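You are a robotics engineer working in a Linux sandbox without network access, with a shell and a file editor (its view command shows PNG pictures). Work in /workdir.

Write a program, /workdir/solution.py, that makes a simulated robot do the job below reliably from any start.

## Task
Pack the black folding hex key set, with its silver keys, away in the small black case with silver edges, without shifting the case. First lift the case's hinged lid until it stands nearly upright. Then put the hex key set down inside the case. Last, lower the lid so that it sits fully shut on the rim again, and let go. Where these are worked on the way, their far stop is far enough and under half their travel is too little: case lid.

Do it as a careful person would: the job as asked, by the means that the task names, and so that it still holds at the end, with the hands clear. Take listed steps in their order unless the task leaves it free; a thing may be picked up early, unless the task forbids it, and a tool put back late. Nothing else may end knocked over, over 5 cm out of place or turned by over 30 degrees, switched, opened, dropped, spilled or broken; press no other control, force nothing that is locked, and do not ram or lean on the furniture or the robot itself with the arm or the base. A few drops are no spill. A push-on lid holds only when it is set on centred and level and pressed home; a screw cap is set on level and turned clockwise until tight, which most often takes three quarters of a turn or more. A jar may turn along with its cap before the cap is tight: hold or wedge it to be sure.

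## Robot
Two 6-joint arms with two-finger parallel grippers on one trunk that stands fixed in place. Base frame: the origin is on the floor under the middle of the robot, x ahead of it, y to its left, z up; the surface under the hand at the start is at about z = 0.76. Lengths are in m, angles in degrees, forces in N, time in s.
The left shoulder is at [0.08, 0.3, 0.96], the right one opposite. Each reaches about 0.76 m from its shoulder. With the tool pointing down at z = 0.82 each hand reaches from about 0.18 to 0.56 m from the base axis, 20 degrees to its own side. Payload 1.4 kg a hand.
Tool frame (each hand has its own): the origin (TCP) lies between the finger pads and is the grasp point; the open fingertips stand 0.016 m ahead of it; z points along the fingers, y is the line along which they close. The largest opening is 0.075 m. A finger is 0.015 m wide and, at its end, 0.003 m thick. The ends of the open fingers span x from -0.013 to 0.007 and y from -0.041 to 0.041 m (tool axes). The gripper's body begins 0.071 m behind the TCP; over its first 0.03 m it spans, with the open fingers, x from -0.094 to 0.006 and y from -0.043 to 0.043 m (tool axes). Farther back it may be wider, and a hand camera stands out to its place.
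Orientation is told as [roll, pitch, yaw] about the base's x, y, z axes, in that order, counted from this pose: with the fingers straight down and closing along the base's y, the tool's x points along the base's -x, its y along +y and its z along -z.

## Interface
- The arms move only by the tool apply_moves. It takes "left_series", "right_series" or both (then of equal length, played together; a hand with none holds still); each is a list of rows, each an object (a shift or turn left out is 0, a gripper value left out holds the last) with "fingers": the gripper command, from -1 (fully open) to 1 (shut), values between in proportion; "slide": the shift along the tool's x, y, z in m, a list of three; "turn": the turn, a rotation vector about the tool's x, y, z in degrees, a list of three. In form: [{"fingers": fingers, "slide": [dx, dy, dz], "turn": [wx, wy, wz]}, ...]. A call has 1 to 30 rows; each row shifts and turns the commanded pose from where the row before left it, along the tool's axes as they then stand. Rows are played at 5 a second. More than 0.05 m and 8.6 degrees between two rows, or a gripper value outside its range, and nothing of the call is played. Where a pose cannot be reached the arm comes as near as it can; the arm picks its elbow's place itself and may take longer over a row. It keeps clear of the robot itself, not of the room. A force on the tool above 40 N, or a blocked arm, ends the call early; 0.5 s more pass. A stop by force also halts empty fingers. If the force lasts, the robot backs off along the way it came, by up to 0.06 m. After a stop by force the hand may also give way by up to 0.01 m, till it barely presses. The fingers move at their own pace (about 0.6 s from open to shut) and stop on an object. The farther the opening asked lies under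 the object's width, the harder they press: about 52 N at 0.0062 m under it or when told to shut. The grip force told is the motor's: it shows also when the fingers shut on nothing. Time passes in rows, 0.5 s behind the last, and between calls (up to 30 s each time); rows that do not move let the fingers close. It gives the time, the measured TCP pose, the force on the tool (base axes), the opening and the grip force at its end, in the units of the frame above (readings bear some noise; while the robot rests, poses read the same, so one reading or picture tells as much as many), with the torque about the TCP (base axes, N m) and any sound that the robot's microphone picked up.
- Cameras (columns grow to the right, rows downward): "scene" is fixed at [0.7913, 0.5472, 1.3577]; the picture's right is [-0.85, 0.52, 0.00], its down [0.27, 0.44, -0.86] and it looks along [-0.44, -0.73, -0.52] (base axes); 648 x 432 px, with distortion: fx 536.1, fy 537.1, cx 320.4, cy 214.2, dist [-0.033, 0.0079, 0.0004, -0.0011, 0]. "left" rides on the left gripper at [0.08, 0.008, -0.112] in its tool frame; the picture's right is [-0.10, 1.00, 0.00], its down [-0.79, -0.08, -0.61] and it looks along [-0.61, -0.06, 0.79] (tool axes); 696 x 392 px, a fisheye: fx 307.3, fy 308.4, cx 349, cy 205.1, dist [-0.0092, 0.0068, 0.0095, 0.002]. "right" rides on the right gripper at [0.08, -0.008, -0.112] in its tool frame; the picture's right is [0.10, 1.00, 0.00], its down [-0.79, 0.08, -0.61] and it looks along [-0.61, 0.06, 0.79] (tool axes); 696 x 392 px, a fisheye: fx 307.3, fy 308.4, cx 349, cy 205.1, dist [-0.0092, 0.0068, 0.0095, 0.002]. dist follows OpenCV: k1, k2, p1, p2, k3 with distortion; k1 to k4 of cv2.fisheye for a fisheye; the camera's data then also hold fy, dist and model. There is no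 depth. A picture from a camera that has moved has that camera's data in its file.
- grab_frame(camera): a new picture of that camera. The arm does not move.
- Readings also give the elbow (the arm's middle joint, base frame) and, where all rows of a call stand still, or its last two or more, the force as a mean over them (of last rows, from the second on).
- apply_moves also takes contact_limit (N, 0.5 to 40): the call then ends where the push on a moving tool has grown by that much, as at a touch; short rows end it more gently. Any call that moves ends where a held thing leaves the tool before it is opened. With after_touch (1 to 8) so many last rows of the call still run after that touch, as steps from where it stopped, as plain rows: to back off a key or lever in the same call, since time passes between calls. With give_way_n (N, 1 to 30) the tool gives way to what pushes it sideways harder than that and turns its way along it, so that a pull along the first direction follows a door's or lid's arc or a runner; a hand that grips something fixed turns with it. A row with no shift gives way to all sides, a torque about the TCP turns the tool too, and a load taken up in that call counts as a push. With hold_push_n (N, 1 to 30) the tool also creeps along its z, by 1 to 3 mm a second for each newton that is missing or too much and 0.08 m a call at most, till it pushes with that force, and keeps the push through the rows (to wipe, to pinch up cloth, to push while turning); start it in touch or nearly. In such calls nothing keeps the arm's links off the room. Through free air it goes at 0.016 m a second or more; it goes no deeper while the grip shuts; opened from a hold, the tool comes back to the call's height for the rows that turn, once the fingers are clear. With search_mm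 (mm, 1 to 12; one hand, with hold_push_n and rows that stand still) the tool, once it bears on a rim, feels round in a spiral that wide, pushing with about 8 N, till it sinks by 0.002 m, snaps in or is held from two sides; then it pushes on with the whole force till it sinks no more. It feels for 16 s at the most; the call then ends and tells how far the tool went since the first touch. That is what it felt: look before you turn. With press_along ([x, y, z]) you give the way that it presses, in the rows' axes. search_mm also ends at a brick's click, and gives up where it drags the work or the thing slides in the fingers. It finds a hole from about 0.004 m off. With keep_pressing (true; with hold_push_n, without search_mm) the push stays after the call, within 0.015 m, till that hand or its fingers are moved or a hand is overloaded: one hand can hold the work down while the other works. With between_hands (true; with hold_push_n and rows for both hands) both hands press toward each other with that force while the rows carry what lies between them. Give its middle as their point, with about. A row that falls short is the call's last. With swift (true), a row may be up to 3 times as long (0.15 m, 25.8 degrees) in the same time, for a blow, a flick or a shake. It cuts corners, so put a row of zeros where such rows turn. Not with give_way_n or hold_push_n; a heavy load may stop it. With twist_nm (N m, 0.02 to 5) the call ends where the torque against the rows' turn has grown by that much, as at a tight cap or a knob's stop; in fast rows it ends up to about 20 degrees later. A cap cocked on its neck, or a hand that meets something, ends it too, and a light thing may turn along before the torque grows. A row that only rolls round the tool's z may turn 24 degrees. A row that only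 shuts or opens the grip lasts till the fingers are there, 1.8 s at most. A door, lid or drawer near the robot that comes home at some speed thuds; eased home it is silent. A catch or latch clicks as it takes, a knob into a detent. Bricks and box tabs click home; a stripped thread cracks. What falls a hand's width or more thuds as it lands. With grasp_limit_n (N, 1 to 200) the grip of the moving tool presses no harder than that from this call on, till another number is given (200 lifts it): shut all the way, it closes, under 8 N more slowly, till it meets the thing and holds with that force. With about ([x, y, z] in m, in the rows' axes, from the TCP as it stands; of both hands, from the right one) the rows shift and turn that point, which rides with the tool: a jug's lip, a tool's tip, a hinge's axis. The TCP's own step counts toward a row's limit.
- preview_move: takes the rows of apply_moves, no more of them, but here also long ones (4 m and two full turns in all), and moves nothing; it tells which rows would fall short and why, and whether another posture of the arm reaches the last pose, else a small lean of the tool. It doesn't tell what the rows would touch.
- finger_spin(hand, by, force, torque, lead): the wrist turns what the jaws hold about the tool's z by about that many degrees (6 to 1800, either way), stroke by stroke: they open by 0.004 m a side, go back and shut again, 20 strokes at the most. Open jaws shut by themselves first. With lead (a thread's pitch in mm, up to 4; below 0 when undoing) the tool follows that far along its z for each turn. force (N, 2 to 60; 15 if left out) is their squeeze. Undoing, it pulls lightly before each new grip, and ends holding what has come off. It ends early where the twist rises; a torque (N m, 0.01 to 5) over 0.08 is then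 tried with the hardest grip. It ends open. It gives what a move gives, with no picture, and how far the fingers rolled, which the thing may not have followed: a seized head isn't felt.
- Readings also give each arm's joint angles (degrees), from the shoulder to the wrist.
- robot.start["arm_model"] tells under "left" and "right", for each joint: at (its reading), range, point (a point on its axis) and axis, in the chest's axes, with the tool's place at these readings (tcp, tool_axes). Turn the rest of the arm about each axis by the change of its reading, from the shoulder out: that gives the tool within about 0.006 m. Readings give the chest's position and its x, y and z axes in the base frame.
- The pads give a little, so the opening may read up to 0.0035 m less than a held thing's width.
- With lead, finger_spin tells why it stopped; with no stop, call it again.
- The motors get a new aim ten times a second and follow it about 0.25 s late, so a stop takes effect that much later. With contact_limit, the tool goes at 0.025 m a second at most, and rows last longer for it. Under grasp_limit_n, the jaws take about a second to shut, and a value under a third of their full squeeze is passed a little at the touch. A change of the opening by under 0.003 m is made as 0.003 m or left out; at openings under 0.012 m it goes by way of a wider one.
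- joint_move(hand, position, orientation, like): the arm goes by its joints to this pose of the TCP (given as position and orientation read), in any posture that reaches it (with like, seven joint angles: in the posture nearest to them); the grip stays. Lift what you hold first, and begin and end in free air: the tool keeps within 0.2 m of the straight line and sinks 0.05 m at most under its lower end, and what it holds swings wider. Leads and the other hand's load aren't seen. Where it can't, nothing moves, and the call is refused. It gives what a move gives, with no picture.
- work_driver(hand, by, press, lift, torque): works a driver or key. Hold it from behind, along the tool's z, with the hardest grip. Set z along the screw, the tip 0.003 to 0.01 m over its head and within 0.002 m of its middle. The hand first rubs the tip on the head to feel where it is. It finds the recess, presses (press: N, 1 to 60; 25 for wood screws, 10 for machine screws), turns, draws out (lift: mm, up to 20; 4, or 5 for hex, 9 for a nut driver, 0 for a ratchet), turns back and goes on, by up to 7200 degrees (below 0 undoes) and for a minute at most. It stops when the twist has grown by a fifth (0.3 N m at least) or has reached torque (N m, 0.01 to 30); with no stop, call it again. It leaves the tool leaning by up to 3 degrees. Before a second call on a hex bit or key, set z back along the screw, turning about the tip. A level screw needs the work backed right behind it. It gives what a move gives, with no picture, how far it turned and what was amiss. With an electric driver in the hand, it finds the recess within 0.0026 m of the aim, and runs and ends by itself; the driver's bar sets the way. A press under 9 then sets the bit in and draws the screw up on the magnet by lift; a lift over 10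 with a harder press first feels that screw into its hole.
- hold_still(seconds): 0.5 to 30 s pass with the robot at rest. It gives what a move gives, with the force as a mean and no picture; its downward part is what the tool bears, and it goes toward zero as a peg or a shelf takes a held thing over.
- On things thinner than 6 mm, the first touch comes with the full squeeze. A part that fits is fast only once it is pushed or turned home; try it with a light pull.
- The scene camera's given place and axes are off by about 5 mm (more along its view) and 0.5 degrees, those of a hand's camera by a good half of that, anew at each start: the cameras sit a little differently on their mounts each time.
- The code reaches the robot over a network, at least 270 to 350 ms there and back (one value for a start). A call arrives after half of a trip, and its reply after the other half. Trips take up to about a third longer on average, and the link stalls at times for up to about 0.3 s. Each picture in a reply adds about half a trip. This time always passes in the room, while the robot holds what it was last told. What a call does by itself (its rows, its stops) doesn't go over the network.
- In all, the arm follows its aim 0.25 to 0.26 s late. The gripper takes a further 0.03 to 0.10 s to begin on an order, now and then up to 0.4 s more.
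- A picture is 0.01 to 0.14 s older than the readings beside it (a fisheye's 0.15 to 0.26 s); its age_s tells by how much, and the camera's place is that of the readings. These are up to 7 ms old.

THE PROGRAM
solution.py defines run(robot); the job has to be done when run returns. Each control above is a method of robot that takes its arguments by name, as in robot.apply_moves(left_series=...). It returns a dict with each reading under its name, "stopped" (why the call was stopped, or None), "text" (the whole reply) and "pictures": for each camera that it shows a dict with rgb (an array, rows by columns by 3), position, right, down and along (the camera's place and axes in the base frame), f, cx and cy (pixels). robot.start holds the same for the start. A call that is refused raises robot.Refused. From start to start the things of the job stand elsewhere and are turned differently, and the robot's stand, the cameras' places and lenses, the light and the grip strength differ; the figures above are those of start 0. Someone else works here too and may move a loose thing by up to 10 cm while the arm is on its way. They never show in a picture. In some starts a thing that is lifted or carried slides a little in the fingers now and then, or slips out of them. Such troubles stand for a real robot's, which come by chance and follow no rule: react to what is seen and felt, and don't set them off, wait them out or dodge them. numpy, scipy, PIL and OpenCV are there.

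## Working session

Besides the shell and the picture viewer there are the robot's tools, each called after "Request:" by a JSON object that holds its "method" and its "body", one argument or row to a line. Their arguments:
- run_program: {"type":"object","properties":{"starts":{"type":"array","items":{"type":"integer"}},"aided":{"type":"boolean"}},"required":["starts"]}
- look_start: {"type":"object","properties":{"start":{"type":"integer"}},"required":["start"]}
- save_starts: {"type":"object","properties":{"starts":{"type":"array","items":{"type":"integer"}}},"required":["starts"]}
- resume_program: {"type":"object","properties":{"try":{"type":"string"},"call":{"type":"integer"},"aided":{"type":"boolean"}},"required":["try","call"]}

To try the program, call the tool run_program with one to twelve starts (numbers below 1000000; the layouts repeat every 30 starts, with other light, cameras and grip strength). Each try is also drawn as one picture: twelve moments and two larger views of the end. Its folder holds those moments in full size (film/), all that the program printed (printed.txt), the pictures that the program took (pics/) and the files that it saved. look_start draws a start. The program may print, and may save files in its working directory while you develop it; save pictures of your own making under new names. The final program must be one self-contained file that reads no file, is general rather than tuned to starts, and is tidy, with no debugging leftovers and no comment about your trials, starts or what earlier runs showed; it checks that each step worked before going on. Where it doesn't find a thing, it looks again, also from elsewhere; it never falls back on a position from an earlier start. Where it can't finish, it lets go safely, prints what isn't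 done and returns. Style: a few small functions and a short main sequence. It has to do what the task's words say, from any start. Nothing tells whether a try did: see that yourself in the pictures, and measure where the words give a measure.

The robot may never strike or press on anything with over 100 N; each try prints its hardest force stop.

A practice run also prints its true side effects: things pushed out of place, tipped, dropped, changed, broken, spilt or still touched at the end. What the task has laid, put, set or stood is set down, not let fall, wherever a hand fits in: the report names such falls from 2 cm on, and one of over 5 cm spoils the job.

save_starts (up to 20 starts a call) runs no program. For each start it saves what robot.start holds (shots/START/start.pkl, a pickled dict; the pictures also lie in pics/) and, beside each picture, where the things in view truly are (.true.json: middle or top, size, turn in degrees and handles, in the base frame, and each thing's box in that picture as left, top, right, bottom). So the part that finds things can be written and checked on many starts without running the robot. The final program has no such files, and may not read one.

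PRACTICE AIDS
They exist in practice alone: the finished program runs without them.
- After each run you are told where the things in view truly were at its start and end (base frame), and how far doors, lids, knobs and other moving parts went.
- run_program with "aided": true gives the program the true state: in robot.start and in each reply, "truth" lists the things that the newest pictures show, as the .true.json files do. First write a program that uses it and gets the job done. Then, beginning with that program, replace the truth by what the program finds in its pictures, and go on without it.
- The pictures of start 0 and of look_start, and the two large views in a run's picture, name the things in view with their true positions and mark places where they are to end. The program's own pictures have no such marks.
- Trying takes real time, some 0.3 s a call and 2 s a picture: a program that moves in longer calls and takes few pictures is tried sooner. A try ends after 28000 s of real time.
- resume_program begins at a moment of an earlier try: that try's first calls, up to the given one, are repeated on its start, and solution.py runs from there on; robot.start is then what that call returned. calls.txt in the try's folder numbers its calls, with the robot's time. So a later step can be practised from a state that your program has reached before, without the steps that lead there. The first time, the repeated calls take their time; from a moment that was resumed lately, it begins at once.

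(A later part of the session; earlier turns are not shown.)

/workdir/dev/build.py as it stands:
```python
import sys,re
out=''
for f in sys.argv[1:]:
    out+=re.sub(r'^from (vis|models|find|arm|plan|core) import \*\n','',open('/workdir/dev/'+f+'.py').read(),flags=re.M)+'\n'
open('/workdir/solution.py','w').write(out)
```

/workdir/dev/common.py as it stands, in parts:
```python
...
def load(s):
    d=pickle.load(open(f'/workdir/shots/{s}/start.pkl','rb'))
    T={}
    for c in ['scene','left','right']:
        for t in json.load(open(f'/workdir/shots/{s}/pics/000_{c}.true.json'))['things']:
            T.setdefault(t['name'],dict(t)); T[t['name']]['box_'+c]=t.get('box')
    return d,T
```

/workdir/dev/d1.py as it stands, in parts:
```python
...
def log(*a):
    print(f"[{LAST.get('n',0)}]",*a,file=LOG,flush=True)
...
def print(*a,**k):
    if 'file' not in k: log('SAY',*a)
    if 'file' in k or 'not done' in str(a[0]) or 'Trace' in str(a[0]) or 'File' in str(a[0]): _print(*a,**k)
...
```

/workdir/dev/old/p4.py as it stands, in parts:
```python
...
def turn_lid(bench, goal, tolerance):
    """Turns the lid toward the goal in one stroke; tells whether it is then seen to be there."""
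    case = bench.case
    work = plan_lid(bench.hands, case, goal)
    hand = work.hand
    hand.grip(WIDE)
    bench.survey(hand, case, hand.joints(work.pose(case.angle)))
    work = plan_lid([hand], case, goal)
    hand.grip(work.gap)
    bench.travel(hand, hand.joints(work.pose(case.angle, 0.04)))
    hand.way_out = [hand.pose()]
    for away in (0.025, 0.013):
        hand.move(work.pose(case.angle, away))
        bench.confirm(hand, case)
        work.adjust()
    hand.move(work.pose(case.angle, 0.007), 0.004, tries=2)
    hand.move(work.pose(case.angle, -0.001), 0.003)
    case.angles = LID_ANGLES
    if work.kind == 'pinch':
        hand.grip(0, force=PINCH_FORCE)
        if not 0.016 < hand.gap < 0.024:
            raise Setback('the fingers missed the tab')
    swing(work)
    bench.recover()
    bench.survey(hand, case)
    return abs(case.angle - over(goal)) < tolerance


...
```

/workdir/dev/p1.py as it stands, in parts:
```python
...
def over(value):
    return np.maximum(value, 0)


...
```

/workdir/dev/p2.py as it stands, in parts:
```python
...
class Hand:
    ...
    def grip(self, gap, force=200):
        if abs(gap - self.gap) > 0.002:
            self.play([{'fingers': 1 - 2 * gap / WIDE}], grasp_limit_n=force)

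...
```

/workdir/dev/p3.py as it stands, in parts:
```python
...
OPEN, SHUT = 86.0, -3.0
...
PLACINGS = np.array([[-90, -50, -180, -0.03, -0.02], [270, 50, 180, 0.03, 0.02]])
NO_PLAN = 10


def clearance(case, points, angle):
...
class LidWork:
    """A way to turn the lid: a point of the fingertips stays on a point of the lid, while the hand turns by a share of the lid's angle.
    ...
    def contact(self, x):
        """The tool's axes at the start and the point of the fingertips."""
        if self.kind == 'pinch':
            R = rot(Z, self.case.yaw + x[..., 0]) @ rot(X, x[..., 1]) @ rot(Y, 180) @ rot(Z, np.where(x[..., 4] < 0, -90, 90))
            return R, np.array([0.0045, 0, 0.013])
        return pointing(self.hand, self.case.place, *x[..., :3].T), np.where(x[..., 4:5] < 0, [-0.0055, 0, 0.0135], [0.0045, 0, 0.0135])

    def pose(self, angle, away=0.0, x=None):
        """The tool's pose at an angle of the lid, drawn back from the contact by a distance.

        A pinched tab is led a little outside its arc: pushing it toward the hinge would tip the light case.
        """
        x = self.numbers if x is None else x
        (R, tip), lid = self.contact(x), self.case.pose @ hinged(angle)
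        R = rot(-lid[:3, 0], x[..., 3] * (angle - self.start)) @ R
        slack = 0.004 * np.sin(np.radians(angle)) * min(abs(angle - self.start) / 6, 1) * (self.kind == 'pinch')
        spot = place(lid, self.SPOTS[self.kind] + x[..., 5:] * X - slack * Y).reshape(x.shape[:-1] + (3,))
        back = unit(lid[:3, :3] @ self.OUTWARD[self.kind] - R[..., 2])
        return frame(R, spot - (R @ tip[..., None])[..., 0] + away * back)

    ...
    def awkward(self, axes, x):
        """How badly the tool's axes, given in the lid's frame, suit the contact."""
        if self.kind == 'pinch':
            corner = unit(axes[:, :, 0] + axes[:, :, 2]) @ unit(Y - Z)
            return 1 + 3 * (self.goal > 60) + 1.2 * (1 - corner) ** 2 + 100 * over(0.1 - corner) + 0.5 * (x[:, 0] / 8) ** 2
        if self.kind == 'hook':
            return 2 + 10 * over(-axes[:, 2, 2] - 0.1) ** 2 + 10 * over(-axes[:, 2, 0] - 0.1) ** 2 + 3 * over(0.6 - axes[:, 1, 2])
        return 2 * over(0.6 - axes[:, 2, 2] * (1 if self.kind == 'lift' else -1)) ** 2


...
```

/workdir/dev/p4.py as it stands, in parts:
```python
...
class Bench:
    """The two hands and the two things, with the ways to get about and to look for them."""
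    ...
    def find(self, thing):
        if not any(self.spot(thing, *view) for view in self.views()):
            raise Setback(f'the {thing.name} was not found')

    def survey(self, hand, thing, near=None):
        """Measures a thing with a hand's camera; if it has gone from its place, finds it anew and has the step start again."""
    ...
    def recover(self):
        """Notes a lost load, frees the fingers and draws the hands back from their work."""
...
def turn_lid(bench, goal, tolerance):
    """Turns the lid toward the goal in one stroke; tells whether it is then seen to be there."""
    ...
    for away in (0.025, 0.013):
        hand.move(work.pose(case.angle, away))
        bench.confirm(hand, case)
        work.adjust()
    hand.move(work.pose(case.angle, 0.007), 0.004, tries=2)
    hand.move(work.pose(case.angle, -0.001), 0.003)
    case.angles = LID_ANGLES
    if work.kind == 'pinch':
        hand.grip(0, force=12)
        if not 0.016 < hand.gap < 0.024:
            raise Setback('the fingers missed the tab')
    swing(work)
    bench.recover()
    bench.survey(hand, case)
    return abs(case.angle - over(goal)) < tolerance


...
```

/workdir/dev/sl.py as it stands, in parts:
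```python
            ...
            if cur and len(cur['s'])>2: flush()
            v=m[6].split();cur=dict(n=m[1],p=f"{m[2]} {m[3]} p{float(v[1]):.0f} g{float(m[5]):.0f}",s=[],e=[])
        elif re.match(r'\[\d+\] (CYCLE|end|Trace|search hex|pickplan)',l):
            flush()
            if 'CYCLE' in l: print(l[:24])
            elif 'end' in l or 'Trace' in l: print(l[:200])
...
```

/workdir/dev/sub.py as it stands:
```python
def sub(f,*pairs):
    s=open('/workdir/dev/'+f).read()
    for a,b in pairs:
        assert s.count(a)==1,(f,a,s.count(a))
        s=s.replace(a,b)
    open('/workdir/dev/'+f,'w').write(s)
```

```bash
cd /workdir; cat dev/x2.py; cat dev/common.py; python3 - <<'E'
import sys; sys.path.insert(0,'dev')
from common import load
for s in range(30):
    d,T=load(s);c=T['instrument case'];k=T['folding hex key set']
    print(s,[round(v*1000) for v in c['centre'][:2]],round(c['yaw']),'|',[round(v*1000) for v in k['centre'][:2]],round(k['yaw']),[round(v*1000) for v in d['chest position']])
E
```

```text
CYCLES=4
def run(robot):
    global PINCH_FORCE
    bench = Bench(robot)
    for hand in bench.hands:
        hand.jump(PARKED)
    bench.find(bench.case)
    for n in range(CYCLES):
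        PINCH_FORCE=[6,12][n%2];LidWork.SLACK=[0.003,0.003,0.001,0.001][n%4]
        log('CYCLE',n,PINCH_FORCE,LidWork.SLACK,state())
        attempt(bench, turn_lid, OPEN, 7);log('OPENED',state())
        attempt(bench, turn_lid, SHUT, 1.5);log('SHUT',state())
import pickle, json, numpy as np, cv2, glob
def load(s):
    d=pickle.load(open(f'/workdir/shots/{s}/start.pkl','rb'))
    T={}
    for c in ['scene','left','right']:
        for t in json.load(open(f'/workdir/shots/{s}/pics/000_{c}.true.json'))['things']:
            T.setdefault(t['name'],dict(t)); T[t['name']]['box_'+c]=t.get('box')
    return d,T
0 [579, -156] -135 | [494, -81] 175 [0, 0, 960]
1 [375, -174] 135 | [460, -81] -125 [0, 0, 960]
2 [641, -69] 47 | [443, -42] -1 [0, 0, 960]
3 [565, -101] -90 | [348, -106] 48 [0, 0, 960]
4 [608, -55] -127 | [611, 184] 64 [0, 0, 960]
5 [366, -173] 32 | [274, -51] -145 [0, 0, 960]
6 [503, -211] -139 | [537, -52] -21 [0, 0, 960]
7 [672, 57] -54 | [460, 100] -162 [0, 0, 960]
8 [728, 59] 93 | [554, -16] 95 [0, 0, 960]
9 [611, -161] 67 | [663, 37] -45 [0, 0, 960]
10 [606, -124] 71 | [474, -72] -57 [0, 0, 960]
11 [708, 54] -146 | [530, 107] -9 [0, 0, 960]
12 [392, -253] -135 | [381, -124] -163 [0, 0, 960]
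13 [589, -30] -30 | [610, 122] -18 [0, 0, 960]
14 [649, 75] -71 | [665, 285] 20 [0, 0, 960]
15 [678, 177] 177 | [559, 34] 23 [0, 0, 960]
16 [442, -29] -71 | [308, -88] -167 [0, 0, 960]
17 [706, 33] -102 | [602, 121] -87 [0, 0, 960]
18 [532, 17] 72 | [391, -57] -123 [0, 0, 960]
19 [601, -72] 28 | [398, -9] 1 [0, 0, 960]
20 [682, 117] 62 | [501, 76] 6 [0, 0, 960]
21 [466, -168] -142 | [513, 16] 157 [0, 0, 960]
22 [431, -157] -149 | [513, -45] 46 [0, 0, 960]
23 [730, 79] 60 | [653, 165] 42 [0, 0, 960]
24 [636, 32] 175 | [711, 146] 177 [0, 0, 960]
25 [650, 25] 89 | [503, -42] -147 [0, 0, 960]
26 [512, -100] 162 | [364, -172] -138 [0, 0, 960]
27 [605, -75] 136 | [443, -13] 59 [0, 0, 960]
28 [677, 29] 39 | [718, 211] -73 [0, 0, 960]
29 [370, -176] 53 | [436, 12] 6 [0, 0, 960]
```

```bash
cd /workdir/dev; mkdir -p old/021; cp p?.py d1.py old/021/
python3 - <<'E'
from sub import sub
sub('p3.py',("slack = 0.004 * np.sin","slack = SLACK * np.sin"),("NO_PLAN = 10\n","NO_PLAN = 10\nSLACK, PINCH_FORCE = 0.004, 12\n"))
sub('p4.py',("hand.grip(0, force=12)","hand.grip(0, force=PINCH_FORCE)"))
E
cat > x3.py <<'E'
TRIALS=[(3,0.0,0),(3,0.003,0),(12,0.0,0),(3,0.0,1),(12,0.002,1),(3,0.002,1)]
MODE={'kind':None,'share':0}
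_costs=LidWork.costs
def _c(self,x):
    c=_costs(self,x)
    if self.kind=='pinch' and self.start>20: c=c-3*(self.goal>60)+MODE['share']*(4*(1.1-x[:,3])**2)
    return c
LidWork.costs=_c
LidWork.RANGES['pinch'][1][3]=1.15
_pl=plan_lid
def plan_lid(hands,case,goal,tried):
    if not MODE['kind']: return _pl(hands,case,goal,tried)
    w=min((LidWork(MODE['kind'],h,case,case.angle,goal) for h in hands),key=lambda w:w.cost)
    log('plan',w.kind,w.hand.name,f'{w.cost:.1f}',w.goal,w.numbers);return w
def once(bench,goal):
    try: turn_lid(bench,goal,6)
    except Setback as e:
        log('SAY x:',e);bench.recover()
        try: bench.survey(bench.hands[0],bench.case)
        except Setback: pass
def _run(robot):
    global PINCH_FORCE,SLACK
    bench=Bench(robot);bench.find(bench.case)
    PINCH_FORCE=3;MODE['kind']='pinch';once(bench,47)
    for PINCH_FORCE,SLACK,MODE['share'] in TRIALS:
        log('CYCLE',PINCH_FORCE,SLACK,MODE['share'])
        MODE['kind']='pinch';once(bench,OPEN)
        MODE['kind']='push';once(bench,45)
E
python3 build.py p1 p2 p3 p4 d1 x3; sed -i 's/print(l\[:24\])/print(l[:30])/; s/p{float(v\[1\]):.0f} g/p{float(v[1]):.0f} s{v[3]} g/' sl.py
```

```text
(no output)
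```

Request:
{"method": "run_program", "body": {
  "starts": [8,25],
  "aided": true
}}

```text
start 8: the program ran to its end; ended at 707 s after 332 calls; force stops 0; side effects: none; picture: runs/022_start8/film.png
truly, at the start (base frame, m): case lid middle [0.728, 0.059, 0.861], turned to -0.0 degrees (shut 0.0, open 88.0); folding hex key set middle [0.554, -0.016, 0.77], turned 95.0 degrees; instrument case middle [0.728, 0.059, 0.805], turned 93.0 degrees; cycle key middle [0.482, -0.392, 0.82], slid to -0.0 (shut 0.0, open 0.003); close key middle [0.506, -0.368, 0.82], slid to -0.0 (shut 0.0, open 0.003); mode switch middle [0.455, -0.421, 0.823], slid to 0.0 (shut 0.0, open 0.016); open key middle [0.529, -0.345, 0.82], slid to -0.0 (shut 0.0, open 0.003); printed wedge middle [0.312, -0.24, 0.764], turned -135.0 degrees; claw driver middle [0.502, -0.403, 0.788], turned -135.0 degrees; driver power switch middle [0.485, -0.451, 0.823], slid to 0.0 (shut 0.0, open 0.016); steel base plate middle [0.354, -0.527, 0.766], turned -135.0 degrees; wooden test cylinder middle [0.654, -0.449, 0.815], turned -135.0 degrees; thin hex key middle [0.549, -0.005, 0.782], turned to 13.0 degrees (shut 0.0, open 180.0); thick hex key middle [0.555, -0.008, 0.781], turned to 9.0 degrees (shut 0.0, open 180.0); thinnest hex key middle [0.544, -0.002, 0.782], turned to 17.0 degrees (shut 0.0, open 180.0); thickest hex key middle [0.561, -0.011, 0.779], turned to 3.8 degrees (shut 0.0, open 180.0)
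truly, at the end (base frame, m): case lid middle [0.689, 0.073, 0.885], turned to 45.5 degrees (shut 0.0, open 88.0); folding hex key set middle [0.554, -0.016, 0.77], turned 95.0 degrees; instrument case middle [0.708, 0.073, 0.805], turned 87.0 degrees; thinnest hex key middle [0.544, -0.002, 0.782], turned to 17.0 degrees (shut 0.0, open 180.0); thin hex key middle [0.549, -0.005, 0.782], turned to 13.0 degrees (shut 0.0, open 180.0); thick hex key middle [0.555, -0.008, 0.781], turned to 9.0 degrees (shut 0.0, open 180.0); thickest hex key middle [0.561, -0.011, 0.779], turned to 3.8 degrees (shut 0.0, open 180.0); socket middle [0.777, 0.169, 0.774], turned -135.0 degrees; kitchen scale tare button middle [0.869, 0.001, 0.779], slid to -0.0 (shut 0.0, open 0.002); printed wedge middle [0.312, -0.24, 0.764], turned -135.0 degrees; mode switch middle [0.455, -0.421, 0.823], slid to 0.0 (shut 0.0, open 0.016); cycle key middle [0.482, -0.392, 0.82], slid to -0.0 (shut 0.0, open 0.003); close key middle [0.506, -0.368, 0.82], slid to -0.0 (shut 0.0, open 0.003); driver power switch middle [0.485, -0.451, 0.823], slid to 0.0 (shut 0.0, open 0.016); open key middle [0.529, -0.345, 0.82], slid to -0.0 (shut 0.0, open 0.003); claw driver middle [0.502, -0.403, 0.788], turned -135.0 degrees
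truly, parts that move: case lid turns from 0 (shut) to 88 (open) degrees: -0 at the start, -0 to 77.3 on the way, 45.5 at the end; cycle key slides from 0 (shut) to 3 (open) mm: -0 at the start, -0 to -0 on the way, -0 at the end; close key slides from 0 (shut) to 3 (open) mm: -0 at the start, -0 to -0 on the way, -0 at the end; mode switch slides from 0 (shut) to 16 (open) mm: 0 at the start, 0 to 0 on the way, 0 at the end; open key slides from 0 (shut) to 3 (open) mm: -0 at the start, -0 to -0 on the way, -0 at the end; driver power switch slides from 0 (shut) to 16 (open) mm: 0 at the start, 0 to 0 on the way, 0 at the end; thin hex key turns from 0 (shut) to 180 (open) degrees: 13 at the start, 13 to 13 on the way, 13 at the end; thick hex key turns from 0 (shut) to 180 (open) degrees: 9 at the start, 9 to 9 on the way, 9 at the end

start 25: the program ran to its end; ended at 840 s after 372 calls; force stops 0; side effects: none; picture: runs/022_start25/film.png
truly, at the start (base frame, m): case lid middle [0.65, 0.025, 0.861], turned to -0.0 degrees (shut 0.0, open 88.0); folding hex key set middle [0.503, -0.042, 0.77], turned -147.0 degrees; instrument case middle [0.65, 0.025, 0.805], turned 89.0 degrees; mode switch middle [0.526, -0.351, 0.823], slid to 0.0 (shut 0.0, open 0.016); cycle key middle [0.553, -0.321, 0.82], slid to -0.0 (shut 0.0, open 0.003); printed wedge middle [0.383, -0.169, 0.764], turned -135.0 degrees; driver power switch middle [0.556, -0.38, 0.823], slid to 0.0 (shut 0.0, open 0.016); close key middle [0.576, -0.298, 0.82], slid to -0.0 (shut 0.0, open 0.003); steel base plate middle [0.425, -0.456, 0.766], turned -135.0 degrees; claw driver middle [0.573, -0.332, 0.788], turned -135.0 degrees; open key middle [0.6, -0.274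, 0.82], slid to -0.0 (shut 0.0, open 0.003); thinnest hex key middle [0.495, -0.057, 0.782], turned to 17.0 degrees (shut 0.0, open 180.0); thin hex key middle [0.496, -0.052, 0.782], turned to 13.0 degrees (shut 0.0, open 180.0); thick hex key middle [0.496, -0.045, 0.781], turned to 9.0 degrees (shut 0.0, open 180.0); thickest hex key middle [0.496, -0.038, 0.779], turned to 3.8 degrees (shut 0.0, open 180.0); wooden test cylinder middle [0.725, -0.378, 0.815], turned -135.0 degrees
truly, at the end (base frame, m): case lid middle [0.572, -0.063, 0.884], turned to 44.5 degrees (shut 0.0, open 88.0); folding hex key set middle [0.503, -0.042, 0.77], turned -147.0 degrees; instrument case middle [0.591, -0.063, 0.805], turned 89.0 degrees; open key middle [0.6, -0.274, 0.82], slid to -0.0 (shut 0.0, open 0.003); close key middle [0.576, -0.298, 0.82], slid to -0.0 (shut 0.0, open 0.003); cycle key middle [0.553, -0.321, 0.82], slid to -0.0 (shut 0.0, open 0.003); thinnest hex key middle [0.495, -0.057, 0.782], turned to 17.0 degrees (shut 0.0, open 180.0); thin hex key middle [0.496, -0.052, 0.782], turned to 13.0 degrees (shut 0.0, open 180.0); thick hex key middle [0.496, -0.045, 0.781], turned to 9.0 degrees (shut 0.0, open 180.0); thickest hex key middle [0.496, -0.038, 0.779], turned to 3.8 degrees (shut 0.0, open 180.0); mode switch middle [0.526, -0.351, 0.823], slid to 0.0 (shut 0.0, open 0.016); claw driver middle [0.573, -0.332, 0.788], turned -135.0 degrees; driver power switch middle [0.556, -0.38, 0.823], slid to 0.0 (shut 0.0, open 0.016); printed wedge middle [0.383, -0.169, 0.764], turned -135.0 degrees; wooden test cylinder middle [0.725, -0.378, 0.815], turned -135.0 degrees; driver mains cord middle [0.773, -0.451, 0.917]
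truly, parts that move: case lid turns from 0 (shut) to 88 (open) degrees: -0 at the start, -0 to 85 on the way, 44.5 at the end; mode switch slides from 0 (shut) to 16 (open) mm: 0 at the start, 0 to 0 on the way, 0 at the end; cycle key slides from 0 (shut) to 3 (open) mm: -0 at the start, -0 to -0 on the way, -0 at the end; driver power switch slides from 0 (shut) to 16 (open) mm: 0 at the start, 0 to 0 on the way, 0 at the end; close key slides from 0 (shut) to 3 (open) mm: -0 at the start, -0 to -0 on the way, -0 at the end; open key slides from 0 (shut) to 3 (open) mm: -0 at the start, -0 to -0 on the way, -0 at the end; thinnest hex key turns from 0 (shut) to 180 (open) degrees: 17 at the start, 17 to 17 on the way, 17 at the end; thin hex key turns from 0 (shut) to 180 (open) degrees: 13 at the start, 13 to 13 on the way, 13 at the end
```

```bash
cd /workdir; python3 dev/sl.py runs/022_start8 runs/022_start25 | cut -c1-150
```

```text
== runs/022_start8
 3 pinch l p-80 s-0.1 g47 -0->46 d[3. 1.] y1 z0 
[38] CYCLE 3 0.0 0
 38 pinch l p-77 s-0.0 g86 46->52 d[-1.  1.] y0 z0 [the held thing left the tool]
 63 push l p28 s-0.0 g45 52->47 d[0. 0.] y0 z0 
[85] CYCLE 3 0.003 0
 85 pinch l p-78 s-0.0 g86 47->47 d[0. 0.] y0 z0 [the fingers missed the tab]
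 108 push r p5 s0.0 g45 47->43 d[0. 0.] y0 z0 
[127] CYCLE 12 0.0 0
 127 pinch l p-78 s-0.0 g86 43->34 d[4. 7.] y-2 z7 
 160 push l p18 s-0.0 g45 34->34 d[0. 0.] y0 z0 
[182] CYCLE 3 0.0 1
 182 pinch l p-70 s0.6 g86 34->28 d[3. 5.] y-2 z0 [the held thing left the tool]
 204 push l p23 s-0.0 g45 28->27 d[0. 0.] y0 z0 
[228] CYCLE 12 0.002 1
 228 pinch l p-69 s0.6 g86 27->23 d[1. 0.] y0 z0 [the fingers missed the tab]
 249 push l p23 s-0.0 g45 23->22 d[0. 0.] y0 z0 
[271] CYCLE 3 0.002 1
 271 pinch l p-68 s0.5 g86 22->77 d[4. 6.] y-3 z0 
 307 push l p23 s-0.0 g45 77->46 d[0. 0.] y0 z0 
[332] end lid 46 case [15.0 19.2 0.0] y-6 hex [-96.9 149.1 10.0] y8 t0
== runs/022_start25
 3 pinch r p-60 s0.0 g47 -0->44 d[-73.  36.] y-1 z0 
[33] CYCLE 3 0.0 0
 33 pinch r p-64 s0.0 g86 44->56 d[-1.  1.] y-1 z0 [the held thing left the tool]
 59 push r p55 s-0.0 g45 56->48 d[0. 0.] y0 z0 
[83] CYCLE 3 0.003 0
 83 pinch r p-64 s0.0 g86 48->83 d[-1.  1.] y1 z0 
 115 push r p53 s-0.0 g45 83->47 d[0. 0.] y0 z0 
[140] CYCLE 12 0.0 0
 140 pinch r p-64 s0.0 g86 47->42 d[-3.  3.] y0 z5 [the held thing left the tool]
 167 push r p51 s0.0 g45 42->40 d[0. 0.] y0 z0 
[187] CYCLE 3 0.0 1
 187 pinch r p-36 s1.0 g86 40->85 d[-3.  4.] y1 z0 
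 222 push l p43 s0.0 g45 85->43 d[0. 0.] y0 z0 
[247] CYCLE 12 0.002 1
 247 pinch r p-35 s1.0 g86 43->78 d[-5. 12.] y-1 z0 
 285 push r p60 s-0.0 g45 78->45 d[0. 0.] y0 z0 
[309] CYCLE 3 0.002 1
 309 pinch r p-31 s1.0 g86 45->84 d[-3.  2.] y1 z0 
 345 push r p53 s0.0 g45 84->44 d[ 0. -1.] y0 z0 
[372] end lid 44 case [-89.0 57.5 0.0] y0 hex [19.5 88.4 10.0] y124 t0
```

```bash
cd /workdir; f(){ awk -v a=$2 -v b=$3 '{n=substr($1,2)+0} n>=a&&n<=b' runs/$1/log.txt | sed 's/ hex .*//' | cut -c1-120; }; f 022_start25 3 20; f 022_start25 140 162; f 022_start25 83 112
```

```text
[3] search case 0 q0.96 [648.3 28.5 759.7 88.9 0.1 0.0 0.0 0.0]
[3] plan pinch right 1.9 47 [0.8 -59.9 0.0 0.0 1.0 0.0]
[3] r grip 0.075 {} -> 0.0752 lid -0 case [0.0 0.0 0.0] y0
[4] r travel [34.0 50.0 37.0 40.0 -12.0 16.0] [-0.1 -0.5 1.4 -1.9 0.4 -0.2]
[6] r case 12 q0.82 [-30.8 -69.4 2.1 0.2 3.8 -0.1 -3.1 0.0] a0.0 lid -0 case [-70.6 32.8 0.0] y0
[7] r grip 0.034 {} -> 0.034 lid -0 case [-70.6 32.8 0.0] y0
[10] r travel [24.0 51.0 36.0 32.0 -17.0 22.0] [-0.1 -1.1 1.4 -0.7 0.1 -0.3]
[11]   move [-2.4 -1.4 -5.8] 34.0 [-12.5 -6.4 -1.4] lid -0 case [-70.6 32.8 0.0] y0
[13] r case 3 q0.82 [-1.0 -0.3 0.9 0.1 -0.0 -0.2 0.3 0.0] a0.0 lid -0 case [-70.6 32.8 0.0] y0
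[14]   move [0.1 -0.5 -0.6] 34.0 [-3.9 -2.1 1.4] lid -0 case [-70.6 32.8 0.0] y0
[16] r case 3 q0.80 [1.1 -1.9 0.6 -0.0 0.0 0.0 -0.0 0.0] a0.0 lid -0 case [-70.6 32.8 0.0] y0
[17]   move [-0.2 0.9 1.0] 34.0 [-2.6 -0.5 1.2] lid -0 case [-70.6 32.8 0.0] y0
[18]   move [1.4 1.0 2.0] 34.0 [-5.1 -1.7 1.7] lid -0 case [-70.6 32.8 0.0] y0
[19] r grip 0 {'force': 3} -> 0.02 lid -0 case [-69.6 32.8 0.0] y0
[20]   move [2.3 0.3 -1.7] 20.0 [14.2 7.5 -1.7] lid 4 case [-69.6 33.8 0.0] y0
[140] r case 12 q0.79 [0.1 2.8 -1.9 0.7 -0.0 -0.3 0.0 -7.2] a47.8 lid 47 case [-74.7 37.7 0.0] y-1
[140] CYCLE 12 0.0 0
[140] plan pinch right 3.0 86.0 [0.1 -64.2 0.0 0.0 1.0 0.0]
[141] r grip 0.075 {} -> 0.0748 lid 47 case [-74.7 37.7 0.0] y-1
[142] r travel [8.0 23.0 81.0 18.0 32.0 7.0] [0.0 1.0 -0.7 0.6 -0.4 -0.3]
[144] r case 12 q0.80 [3.2 0.6 -2.6 0.0 -0.4 0.0 -0.1 -6.3] a48.7 lid 47 case [-74.7 37.7 0.0] y-1
[145] r grip 0.034 {} -> 0.034 lid 47 case [-74.7 37.7 0.0] y-1
[148] r travel [30.0 22.0 90.0 -12.0 -28.0 17.0] [0.0 -0.7 -0.0 -0.3 0.1 -0.2]
[149]   move [-0.8 0.6 0.7] 34.0 [-3.7 -1.4 0.4] lid 47 case [-74.7 37.7 0.0] y-1
[151] r case 3 out of view lid 47 case [-74.7 37.7 0.0] y-1
[152]   move [-1.6 0.0 -2.7] 34.0 [-4.3 -0.9 -0.1] lid 47 case [-74.7 37.7 0.0] y-1
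[154] r case 3 q0.81 [-0.7 0.0 -0.2 0.0 -0.0 0.1 0.2 0.3] a49.0 lid 47 case [-74.7 37.7 0.0] y-1
[155]   move [-0.2 -0.7 -1.3] 34.0 [-5.0 -2.1 -0.6] lid 47 case [-74.7 37.7 0.0] y-1
[156]   move [1.7 0.1 0.8] 34.0 [-3.9 -2.5 0.7] lid 47 case [-74.7 37.7 0.0] y-1
[157] r grip 0 {'force': 12} -> 0.0192 lid 47 case [-74.7 37.7 0.0] y-1
[158]   move [2.3 1.6 0.7] 19.2 [3.9 1.9 -1.4] lid 48 case [-75.7 40.7 1.0] y-1
[159]   move [0.1 1.1 -0.2] 19.2 [4.3 1.3 -1.6] lid 48 case [-75.8 43.7 3.0] y-1
[160]   move [0.6 0.8 -0.7] 19.2 [4.8 2.7 -0.2] lid 48 case [-75.8 45.7 4.0] y-1
[161]   move [0.1 -1.0 -1.1] 19.2 [5.2 3.2 -0.7] lid 49 case [-76.9 48.7 5.0] y-1
[162] STOP stopped in row 4 (right hand): the held thing left the tool; the commanded pose is now the measured one
[162] SAY x: stopped in row 4 (right hand): the held thing left the tool; the commanded pose is now the measured one
[83] r case 12 q0.90 [2.1 -1.7 -4.6 0.0 0.4 -0.8 0.3 7.8] a47.8 lid 48 case [-73.7 36.7 0.0] y-2
[83] CYCLE 3 0.003 0
[83] plan pinch right 3.0 86.0 [0.1 -64.1 0.0 0.0 1.0 0.0]
[84] r grip 0.075 {} -> 0.0752 lid 48 case [-73.7 36.7 0.0] y-2
[85] r travel [8.0 25.0 79.0 19.0 32.0 10.0] [-0.1 0.9 -0.6 0.6 0.5 0.1]
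[87] r case 12 q0.89 [2.7 -1.7 -3.7 -0.3 0.0 -0.1 0.1 9.3] a49.3 lid 48 case [-73.7 36.7 0.0] y-2
[88] r grip 0.034 {} -> 0.0344 lid 48 case [-73.7 36.7 0.0] y-2
[91] r travel [31.0 22.0 90.0 -11.0 -29.0 18.0] [-0.0 -0.8 -0.2 0.0 0.1 -0.0]
[92]   move [0.3 -0.2 -2.5] 34.4 [-5.3 -2.2 -0.4] lid 48 case [-73.7 36.7 0.0] y-2
[94] r case 3 out of view lid 48 case [-73.7 36.7 0.0] y-2
[95]   move [-0.2 0.2 -0.0] 34.4 [-7.9 -4.8 -1.3] lid 48 case [-73.7 36.7 0.0] y-2
[97] r case 3 q0.86 [0.8 0.4 -0.9 -0.1 -0.2 0.1 0.0 0.2] a49.5 lid 48 case [-73.7 36.7 0.0] y-2
[99]   move [0.8 1.6 0.5] 34.4 [-1.4 -0.6 -1.0] lid 48 case [-73.7 36.7 0.0] y-2
[100]   move [-1.4 -0.9 -1.0] 34.4 [-5.1 -2.1 0.0] lid 48 case [-73.7 36.7 0.0] y-2
[101] r grip 0 {'force': 3} -> 0.0196 lid 47 case [-73.7 36.7 0.0] y-2
[102]   move [0.7 1.3 0.8] 19.6 [6.6 2.9 -0.3] lid 52 case [-73.7 36.7 0.0] y-2
[103]   move [1.5 2.2 0.6] 19.6 [6.4 3.2 0.1] lid 57 case [-73.7 36.7 0.0] y-2
[104]   move [0.7 -0.1 1.4] 19.6 [5.6 3.2 -3.4] lid 63 case [-74.7 37.7 0.0] y-1
[105]   move [0.6 0.3 0.7] 19.6 [5.2 1.6 -1.3] lid 68 case [-74.7 37.7 0.0] y-1
[106]   move [0.3 0.2 0.6] 20.0 [4.3 2.3 -0.1] lid 75 case [-74.7 37.7 0.0] y-1
[107]   move [0.2 -0.5 0.8] 20.0 [1.3 0.4 -0.2] lid 81 case [-74.7 37.7 0.0] y-1
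[108]   move [0.5 0.1 1.8] 20.0 [5.1 2.8 -1.2] lid 83 case [-74.7 37.7 0.0] y-1
[109] r grip 0.034 {} -> 0.034 lid 83 case [-74.7 37.7 0.0] y-1
[110]   move [-1.5 -3.8 -2.6] 34.0 [1.5 0.5 -0.3] lid 83 case [-74.7 37.7 0.0] y-1
```

```bash
cd /workdir; f(){ awk -v a=$2 -v b=$3 '{n=substr($1,2)+0} n>=a&&n<=b' runs/$1/log.txt | sed 's/ hex .*//' | grep -v SAY| cut -c1-120; }; f 022_start25 46 56; echo; f 022_start8 49 60; echo; f 022_start8 96 105; echo;  f 022_start8 193 202; grep -n "left the" -B1 runs/022_start25/calls.txt | cut -c1-400 | head
```

```text
[47] r case 3 q0.63 [0.0 0.5 -0.5 0.0 -0.1 0.0 0.1 0.0] a44.0 lid 44 case [-72.6 35.7 0.0] y-1
[48]   move [-0.8 0.4 -0.5] 34.4 [-4.3 -1.6 0.5] lid 44 case [-72.6 35.7 0.0] y-1
[49]   move [-0.5 1.0 0.4] 34.4 [-5.6 -2.5 0.3] lid 41 case [-72.6 35.7 0.0] y-1
[50] r grip 0 {'force': 3} -> 0.02 lid 41 case [-71.6 35.8 0.0] y-1
[51]   move [2.4 1.1 -0.0] 20.0 [5.2 3.0 -0.8] lid 44 case [-72.6 35.7 0.0] y-1
[52]   move [0.4 1.3 0.4] 20.0 [5.2 2.3 0.9] lid 50 case [-73.7 36.7 0.0] y-2
[53]   move [0.9 0.8 0.9] 20.0 [2.3 0.9 -1.8] lid 55 case [-73.7 36.7 0.0] y-2
[54] STOP stopped in row 4 (right hand): the held thing left the tool; the commanded pose is now the measured one
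[55]   move [0.7 -0.8 -2.2] 0.0 [2.7 0.4 -1.1] lid 56 case [-73.7 36.7 0.0] y-2

[49] l case 3 out of view lid 46 case [3.0 0.8 0.0] y1
[50]   move [-0.5 -1.0 -0.7] 33.8 [-7.3 3.1 -0.3] lid 46 case [3.0 0.8 0.0] y1
[52] l case 3 out of view lid 46 case [3.0 0.8 0.0] y1
[53]   move [0.4 -0.6 0.1] 33.8 [-8.0 3.7 0.6] lid 46 case [3.0 0.8 0.0] y1
[54]   move [1.2 1.2 -0.7] 33.8 [-4.6 1.5 1.0] lid 46 case [3.0 0.8 0.0] y1
[55] l grip 0 {'force': 3} -> 0.02 lid 46 case [2.0 0.9 0.0] y1
[56]   move [1.3 -0.8 -1.1] 19.8 [8.3 -4.2 -0.9] lid 51 case [2.0 0.9 0.0] y1
[57] STOP stopped in row 5 (left hand): the held thing left the tool; the commanded pose is now the measured one
[58]   move [0.2 0.5 -2.7] 0.0 [8.5 -4.8 -1.5] lid 52 case [2.1 1.9 0.0] y1

[96] l case 3 out of view lid 47 case [2.1 1.9 0.0] y1
[97]   move [0.3 0.2 3.5] 34.3 [-6.9 3.7 0.1] lid 47 case [2.1 1.9 0.0] y1
[99] l case 3 out of view lid 47 case [2.1 1.9 0.0] y1
[100]   move [0.3 -0.5 -1.6] 34.3 [-7.9 3.9 0.2] lid 47 case [2.1 1.9 0.0] y1
[101]   move [0.0 -0.0 -0.9] 34.3 [-4.4 3.2 0.0] lid 47 case [2.1 1.9 0.0] y1
[102] l grip 0 {'force': 3} -> 0.0 lid 47 case [2.1 1.9 0.0] y1
[103]   move [1.8 0.2 0.7] 0.0 [6.9 -3.9 -1.0] lid 47 case [2.1 1.9 0.0] y1

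[194] l case 3 q0.88 [0.1 5.1 -1.2 0.0 -0.3 0.1 0.2 0.1] a29.6 lid 34 case [6.5 8.7 0.0] y-1
[195]   move [0.1 -1.3 -0.1] 34.6 [-15.4 7.2 -1.0] lid 33 case [6.5 8.7 0.0] y-1
[196]   move [0.3 -0.1 3.0] 34.6 [-4.7 2.7 0.4] lid 31 case [6.5 8.7 0.0] y-1
[197] l grip 0 {'force': 3} -> 0.02 lid 25 case [8.5 9.6 0.0] y-1
[199]   move [1.3 -1.9 -3.1] 20.0 [8.6 -4.3 -0.8] lid 28 case [9.7 13.5 0.0] y-3
[200] STOP stopped in row 13 (left hand): the held thing left the tool; the commanded pose is now the measured one
[201]   move [0.9 1.7 -0.1] 0.0 [8.1 -3.2 0.1] lid 28 case [9.7 13.5 0.0] y-3
[202] l travel [-14.0 39.0 61.0 19.0 -12.0 -2.0] [0.1 0.8 -0.2 -0.6 0.6 -0.1]
```

```bash
cd /workdir/dev; python3 - <<'E'
from sub import sub
sub('p3.py',("            return R, np.array([0.0045, 0, 0.013])\n","            return R, np.where(x[..., 1:2] < -30, [0.0045, 0, 0.008], [0.0045, 0, 0.013])\n"),
("""            return 1 + 3 * (self.goal > 60) + 1.2 * (1 - corner) ** 2 + 100 * over(0.1 - corner) + 0.5 * (x[:, 0] / 8) ** 2
""","""            digging = 20 * over(axes[:, 1, 2] - 0.1) * (x[:, 1] < -30)
            return 1 + 3 * (self.goal > 60) + 1.2 * (1 - corner) ** 2 + 100 * over(0.1 - corner) + digging + 0.5 * (x[:, 0] / 8) ** 2
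"""))
E
cat > x3.py <<'E'
TRIALS=[(4,0.002),(6,0.002),(4,0.0035),(6,0.0035)]
MODE={'kind':None,'share':0}
_costs=LidWork.costs
def _c(self,x):
    c=_costs(self,x)
    if self.kind=='pinch': c=c-4.5*(self.goal>60)+5*(x[:,1]>-30)
    return c
LidWork.costs=_c
_pl=plan_lid
def plan_lid(hands,case,goal,tried):
    if not MODE['kind']: return _pl(hands,case,goal,tried)
    w=min((LidWork(MODE['kind'],h,case,case.angle,goal) for h in hands),key=lambda w:w.cost)
    log('plan',w.kind,w.hand.name,f'{w.cost:.1f}',w.goal,w.numbers);return w
def once(bench,goal):
    try: turn_lid(bench,goal,6)
    except Setback as e:
        log('SAY x:',e);bench.recover()
        try: bench.survey(bench.hands[0],bench.case)
        except Setback: pass
def _run(robot):
    global PINCH_FORCE,SLACK
    bench=Bench(robot);bench.find(bench.case)
    for PINCH_FORCE,SLACK in TRIALS:
        log('CYCLE',PINCH_FORCE,SLACK)
        MODE['kind']='pinch';once(bench,OPEN)
        MODE['kind']='push'
        for _ in range(3):
            if bench.case.angle>2.5: once(bench,SHUT)
E
python3 build.py p1 p2 p3 p4 d1 x3
```

```text
(no output)
```

Request:
{"method": "run_program", "body": {
  "starts": [8,25,20],
  "aided": true
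}}

```text
start 8: the program ran to its end; ended at 393 s after 186 calls; force stops 0; side effects: none; picture: runs/023_start8/film.png
truly, at the start (base frame, m): case lid middle [0.728, 0.059, 0.861], turned to -0.0 degrees (shut 0.0, open 88.0); folding hex key set middle [0.554, -0.016, 0.77], turned 95.0 degrees; instrument case middle [0.728, 0.059, 0.805], turned 93.0 degrees; cycle key middle [0.482, -0.392, 0.82], slid to -0.0 (shut 0.0, open 0.003); close key middle [0.506, -0.368, 0.82], slid to -0.0 (shut 0.0, open 0.003); mode switch middle [0.455, -0.421, 0.823], slid to 0.0 (shut 0.0, open 0.016); open key middle [0.529, -0.345, 0.82], slid to -0.0 (shut 0.0, open 0.003); printed wedge middle [0.312, -0.24, 0.764], turned -135.0 degrees; claw driver middle [0.502, -0.403, 0.788], turned -135.0 degrees; driver power switch middle [0.485, -0.451, 0.823], slid to 0.0 (shut 0.0, open 0.016); steel base plate middle [0.354, -0.527, 0.766], turned -135.0 degrees; wooden test cylinder middle [0.654, -0.449, 0.815], turned -135.0 degrees; thin hex key middle [0.549, -0.005, 0.782], turned to 13.0 degrees (shut 0.0, open 180.0); thick hex key middle [0.555, -0.008, 0.781], turned to 9.0 degrees (shut 0.0, open 180.0); thinnest hex key middle [0.544, -0.002, 0.782], turned to 17.0 degrees (shut 0.0, open 180.0); thickest hex key middle [0.561, -0.011, 0.779], turned to 3.8 degrees (shut 0.0, open 180.0)
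truly, at the end (base frame, m): case lid middle [0.799, 0.084, 0.861], turned to -0.0 degrees (shut 0.0, open 88.0); folding hex key set middle [0.554, -0.016, 0.77], turned 95.0 degrees; instrument case middle [0.799, 0.084, 0.805], turned 94.0 degrees; socket middle [0.777, 0.169, 0.774], turned -135.0 degrees; thickest hex key middle [0.561, -0.011, 0.779], turned to 3.8 degrees (shut 0.0, open 180.0); thick hex key middle [0.555, -0.008, 0.781], turned to 9.0 degrees (shut 0.0, open 180.0); thin hex key middle [0.549, -0.005, 0.782], turned to 13.0 degrees (shut 0.0, open 180.0); thinnest hex key middle [0.544, -0.002, 0.782], turned to 17.0 degrees (shut 0.0, open 180.0); kitchen scale tare button middle [0.869, 0.001, 0.779], slid to -0.0 (shut 0.0, open 0.002); kitchen scale middle [0.969, -0.021, 0.769], turned -135.0 degrees; motor plug middle [0.849, -0.156, 0.768], turned -135.0 degrees; mode switch middle [0.455, -0.421, 0.823], slid to 0.0 (shut 0.0, open 0.016); cycle key middle [0.482, -0.392, 0.82], slid to -0.0 (shut 0.0, open 0.003); close key middle [0.506, -0.368, 0.82], slid to -0.0 (shut 0.0, open 0.003); driver power switch middle [0.485, -0.451, 0.823], slid to 0.0 (shut 0.0, open 0.016); open key middle [0.529, -0.345, 0.82], slid to -0.0 (shut 0.0, open 0.003)
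truly, parts that move: case lid turns from 0 (shut) to 88 (open) degrees: -0 at the start, -0 to 75 on the way, -0 at the end; cycle key slides from 0 (shut) to 3 (open) mm: -0 at the start, -0 to -0 on the way, -0 at the end; close key slides from 0 (shut) to 3 (open) mm: -0 at the start, -0 to -0 on the way, -0 at the end; mode switch slides from 0 (shut) to 16 (open) mm: 0 at the start, 0 to 0 on the way, 0 at the end; open key slides from 0 (shut) to 3 (open) mm: -0 at the start, -0 to -0 on the way, -0 at the end; driver power switch slides from 0 (shut) to 16 (open) mm: 0 at the start, 0 to 0 on the way, 0 at the end; thin hex key turns from 0 (shut) to 180 (open) degrees: 13 at the start, 13 to 13 on the way, 13 at the end; thick hex key turns from 0 (shut) to 180 (open) degrees: 9 at the start, 9 to 9 on the way, 9 at the end

start 25: the program ran to its end; ended at 683 s after 314 calls; force stops 0; side effects: meter case was pushed out of place; picture: runs/023_start25/film.png
truly, at the start (base frame, m): case lid middle [0.65, 0.025, 0.861], turned to -0.0 degrees (shut 0.0, open 88.0); folding hex key set middle [0.503, -0.042, 0.77], turned -147.0 degrees; instrument case middle [0.65, 0.025, 0.805], turned 89.0 degrees; mode switch middle [0.526, -0.351, 0.823], slid to 0.0 (shut 0.0, open 0.016); cycle key middle [0.553, -0.321, 0.82], slid to -0.0 (shut 0.0, open 0.003); printed wedge middle [0.383, -0.169, 0.764], turned -135.0 degrees; driver power switch middle [0.556, -0.38, 0.823], slid to 0.0 (shut 0.0, open 0.016); close key middle [0.576, -0.298, 0.82], slid to -0.0 (shut 0.0, open 0.003); steel base plate middle [0.425, -0.456, 0.766], turned -135.0 degrees; claw driver middle [0.573, -0.332, 0.788], turned -135.0 degrees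; open key middle [0.6, -0.274, 0.82], slid to -0.0 (shut 0.0, open 0.003); thinnest hex key middle [0.495, -0.057, 0.782], turned to 17.0 degrees (shut 0.0, open 180.0); thin hex key middle [0.496, -0.052, 0.782], turned to 13.0 degrees (shut 0.0, open 180.0); thick hex key middle [0.496, -0.045, 0.781], turned to 9.0 degrees (shut 0.0, open 180.0); thickest hex key middle [0.496, -0.038, 0.779], turned to 3.8 degrees (shut 0.0, open 180.0); wooden test cylinder middle [0.725, -0.378, 0.815], turned -135.0 degrees
truly, at the end (base frame, m): case lid middle [0.696, 0.058, 0.861], turned to -0.0 degrees (shut 0.0, open 88.0); folding hex key set middle [0.503, -0.042, 0.77], turned -147.0 degrees; instrument case middle [0.695, 0.058, 0.805], turned 93.0 degrees; socket middle [0.735, 0.185, 0.774], turned -135.0 degrees; thickest hex key middle [0.496, -0.038, 0.779], turned to 3.8 degrees (shut 0.0, open 180.0); thick hex key middle [0.496, -0.045, 0.781], turned to 9.0 degrees (shut 0.0, open 180.0); thin hex key middle [0.496, -0.052, 0.782], turned to 13.0 degrees (shut 0.0, open 180.0); thinnest hex key middle [0.495, -0.057, 0.782], turned to 17.0 degrees (shut 0.0, open 180.0); mode switch middle [0.526, -0.351, 0.823], slid to 0.0 (shut 0.0, open 0.016); printed wedge middle [0.383, -0.169, 0.764], turned -135.0 degrees; cycle key middle [0.553, -0.321, 0.82], slid to -0.0 (shut 0.0, open 0.003); steel base plate middle [0.425, -0.456, 0.766], turned -135.0 degrees; kitchen scale tare button middle [0.94, 0.071, 0.779], slid to -0.0 (shut 0.0, open 0.002); driver power switch middle [0.556, -0.38, 0.823], slid to 0.0 (shut 0.0, open 0.016); close key middle [0.576, -0.298, 0.82], slid to -0.0 (shut 0.0, open 0.003); claw driver middle [0.573, -0.332, 0.788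], turned -135.0 degrees
truly, parts that move: case lid turns from 0 (shut) to 88 (open) degrees: -0 at the start, -0 to 78.1 on the way, -0 at the end; mode switch slides from 0 (shut) to 16 (open) mm: 0 at the start, 0 to 0 on the way, 0 at the end; cycle key slides from 0 (shut) to 3 (open) mm: -0 at the start, -0 to -0 on the way, -0 at the end; driver power switch slides from 0 (shut) to 16 (open) mm: 0 at the start, 0 to 0 on the way, 0 at the end; close key slides from 0 (shut) to 3 (open) mm: -0 at the start, -0 to -0 on the way, -0 at the end; open key slides from 0 (shut) to 3 (open) mm: -0 at the start, -0 to -0 on the way, -0 at the end; thinnest hex key turns from 0 (shut) to 180 (open) degrees: 17 at the start, 17 to 17 on the way, 17 at the end; thin hex key turns from 0 (shut) to 180 (open) degrees: 13 at the start, 13 to 13 on the way, 13 at the end

start 20: the program ran to its end; ended at 669 s after 307 calls; force stops 0; side effects: none; picture: runs/023_start20/film.png
truly, at the start (base frame, m): case lid middle [0.682, 0.116, 0.861], turned to -0.0 degrees (shut 0.0, open 88.0); folding hex key set middle [0.501, 0.076, 0.77], turned 6.0 degrees; instrument case middle [0.682, 0.117, 0.805], turned 62.0 degrees; mode switch middle [0.42, -0.315, 0.823], slid to 0.0 (shut 0.0, open 0.016); cycle key middle [0.447, -0.286, 0.82], slid to -0.0 (shut 0.0, open 0.003); driver power switch middle [0.45, -0.345, 0.823], slid to 0.0 (shut 0.0, open 0.016); close key middle [0.47, -0.262, 0.82], slid to -0.0 (shut 0.0, open 0.003); claw driver middle [0.467, -0.297, 0.788], turned -135.0 degrees; open key middle [0.494, -0.239, 0.82], slid to -0.0 (shut 0.0, open 0.003); steel base plate middle [0.319, -0.421, 0.766], turned -135.0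 degrees; wooden test cylinder middle [0.619, -0.343, 0.815], turned -135.0 degrees; printed wedge middle [0.276, -0.134, 0.764], turned -135.0 degrees; thinnest hex key middle [0.515, 0.086, 0.782], turned to 17.0 degrees (shut 0.0, open 180.0); thin hex key middle [0.512, 0.081, 0.782], turned to 13.0 degrees (shut 0.0, open 180.0); thick hex key middle [0.509, 0.076, 0.781], turned to 9.0 degrees (shut 0.0, open 180.0); thickest hex key middle [0.506, 0.069, 0.779], turned to 3.8 degrees (shut 0.0, open 180.0)
truly, at the end (base frame, m): case lid middle [0.657, 0.122, 0.861], turned to -0.0 degrees (shut 0.0, open 88.0); folding hex key set middle [0.501, 0.076, 0.77], turned 6.0 degrees; instrument case middle [0.657, 0.123, 0.805], turned 57.0 degrees; thinnest hex key middle [0.515, 0.086, 0.782], turned to 17.0 degrees (shut 0.0, open 180.0); thin hex key middle [0.512, 0.081, 0.782], turned to 13.0 degrees (shut 0.0, open 180.0); thick hex key middle [0.509, 0.076, 0.781], turned to 9.0 degrees (shut 0.0, open 180.0); thickest hex key middle [0.506, 0.069, 0.779], turned to 3.8 degrees (shut 0.0, open 180.0); socket middle [0.757, 0.29, 0.774], turned -135.0 degrees; mode switch middle [0.42, -0.315, 0.823], slid to 0.0 (shut 0.0, open 0.016); cycle key middle [0.447, -0.286, 0.82], slid to -0.0 (shut 0.0, open 0.003); kitchen scale tare button middle [0.834, 0.107, 0.779], slid to -0.0 (shut 0.0, open 0.002); driver power switch middle [0.45, -0.345, 0.823], slid to 0.0 (shut 0.0, open 0.016); close key middle [0.47, -0.262, 0.82], slid to -0.0 (shut 0.0, open 0.003); open key middle [0.494, -0.239, 0.82], slid to -0.0 (shut 0.0, open 0.003); steel base plate middle [0.319, -0.421, 0.766], turned -135.0 degrees; claw driver middle [0.467, -0.297, 0.788],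 turned -135.0 degrees
truly, parts that move: case lid turns from 0 (shut) to 88 (open) degrees: -0 at the start, -0 to 84.2 on the way, -0 at the end; mode switch slides from 0 (shut) to 16 (open) mm: 0 at the start, 0 to 0 on the way, 0 at the end; cycle key slides from 0 (shut) to 3 (open) mm: -0 at the start, -0 to -0 on the way, -0 at the end; driver power switch slides from 0 (shut) to 16 (open) mm: 0 at the start, 0 to 0 on the way, 0 at the end; close key slides from 0 (shut) to 3 (open) mm: -0 at the start, -0 to -0 on the way, -0 at the end; open key slides from 0 (shut) to 3 (open) mm: -0 at the start, -0 to -0 on the way, -0 at the end; thinnest hex key turns from 0 (shut) to 180 (open) degrees: 17 at the start, 17 to 17 on the way, 17 at the end; thin hex key turns from 0 (shut) to 180 (open) degrees: 13 at the start, 13 to 13 on the way, 13 at the end
```

```bash
cd /workdir; python3 dev/sl.py runs/023_* | cut -c1-150
```

```text
== runs/023_start20
[3] CYCLE 4 0.002
 3 pinch l p-55 s0.3 g86 -0->84 d[0. 4.] y-1 z2 
 41 push l p42 s0.0 g-3 84->-0 d[0. 0.] y0 z0 
[79] CYCLE 6 0.002
 79 pinch l p-54 s0.3 g86 -0->84 d[-0.  4.] y-2 z1 
 117 push l p47 s-0.0 g-3 84->-0 d[-0.  1.] y0 z0 
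[154] CYCLE 4 0.0035
 154 pinch l p-54 s0.3 g86 -0->84 d[-1.  5.] y0 z1 
 193 push l p48 s0.0 g-3 84->-0 d[0. 0.] y0 z0 
[231] CYCLE 6 0.0035
 231 pinch l p-52 s0.3 g86 -0->81 d[-6. 10.] y-2 z1 
 268 push l p54 s-0.1 g-3 81->-0 d[1. 0.] y0 z0 
[307] end lid -0 case [-6.4 24.9 0.0] y-5 hex [-124.4 105.2 10.0] y-51 t0
== runs/023_start25
[3] CYCLE 4 0.002
 3 pinch r p-60 s0.2 g86 -0->78 d[-3.  4.] y-2 z0 [the held thing left the tool]
 40 push l p52 s-0.0 g-3 78->-0 d[1. 1.] y0 z0 
[76] CYCLE 6 0.002
 76 pinch r p-58 s0.3 g86 -0->77 d[-3.  4.] y0 z0 [the held thing left the tool]
 115 push r p38 s0.0 g-3 77->-0 d[0. 0.] y0 z0 
[152] CYCLE 4 0.0035
 152 pinch r p-55 s0.3 g86 -0->70 d[-3.  4.] y-2 z0 [the held thing left the tool]
 188 push r p48 s-0.0 g-3 70->-0 d[0. 0.] y0 z0 
[227] CYCLE 6 0.0035
 227 pinch r p-54 s0.3 g86 -0->71 d[-3.  3.] y-1 z0 [the held thing left the tool]
 261 push r p48 s0.0 g-3 71->71 d[ 45. -60.] y9 z0 [the case was not clearly seen from close]
 276 push l p40 s0.0 g-3 71->-0 d[0. 0.] y0 z0 
[314] end lid -0 case [33.8 -44.4 0.0] y4 hex [-89.8 197.0 10.0] y120 t0
== runs/023_start8
[3] CYCLE 4 0.002
 3 pinch l p-82 s-0.0 g86 -0->62 d[4. 3.] y0 z0 [the held thing left the tool]
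 40 push l p35 s-0.0 g-3 62->-0 d[0. 0.] y0 z0 
[76] CYCLE 6 0.002
 76 pinch l p-83 s-0.0 g86 -0->75 d[ 4. 10.] y-4 z0 
 119 push l p38 s-0.0 g-3 75->75 d[ 12. -85.] y4 z0 [the case was not clearly seen from close]
 132 push l p9 s0.1 g-3 75->-0 d[0. 0.] y1 z0 
[173] CYCLE 4 0.0035
 173 pinch l p-84 s0.1 g86 -0->-0 d[0. 0.] y0 z0 [the lid is out of reach]
[180] CYCLE 6 0.0035
 180 pinch l p-85 s0.3 g86 -0->-0 d[0. 0.] y0 z0 [the lid is out of reach]
[186] end lid -0 case [21.2 -72.2 0.0] y1 hex [-82.7 251.4 10.0] y1 t0
```

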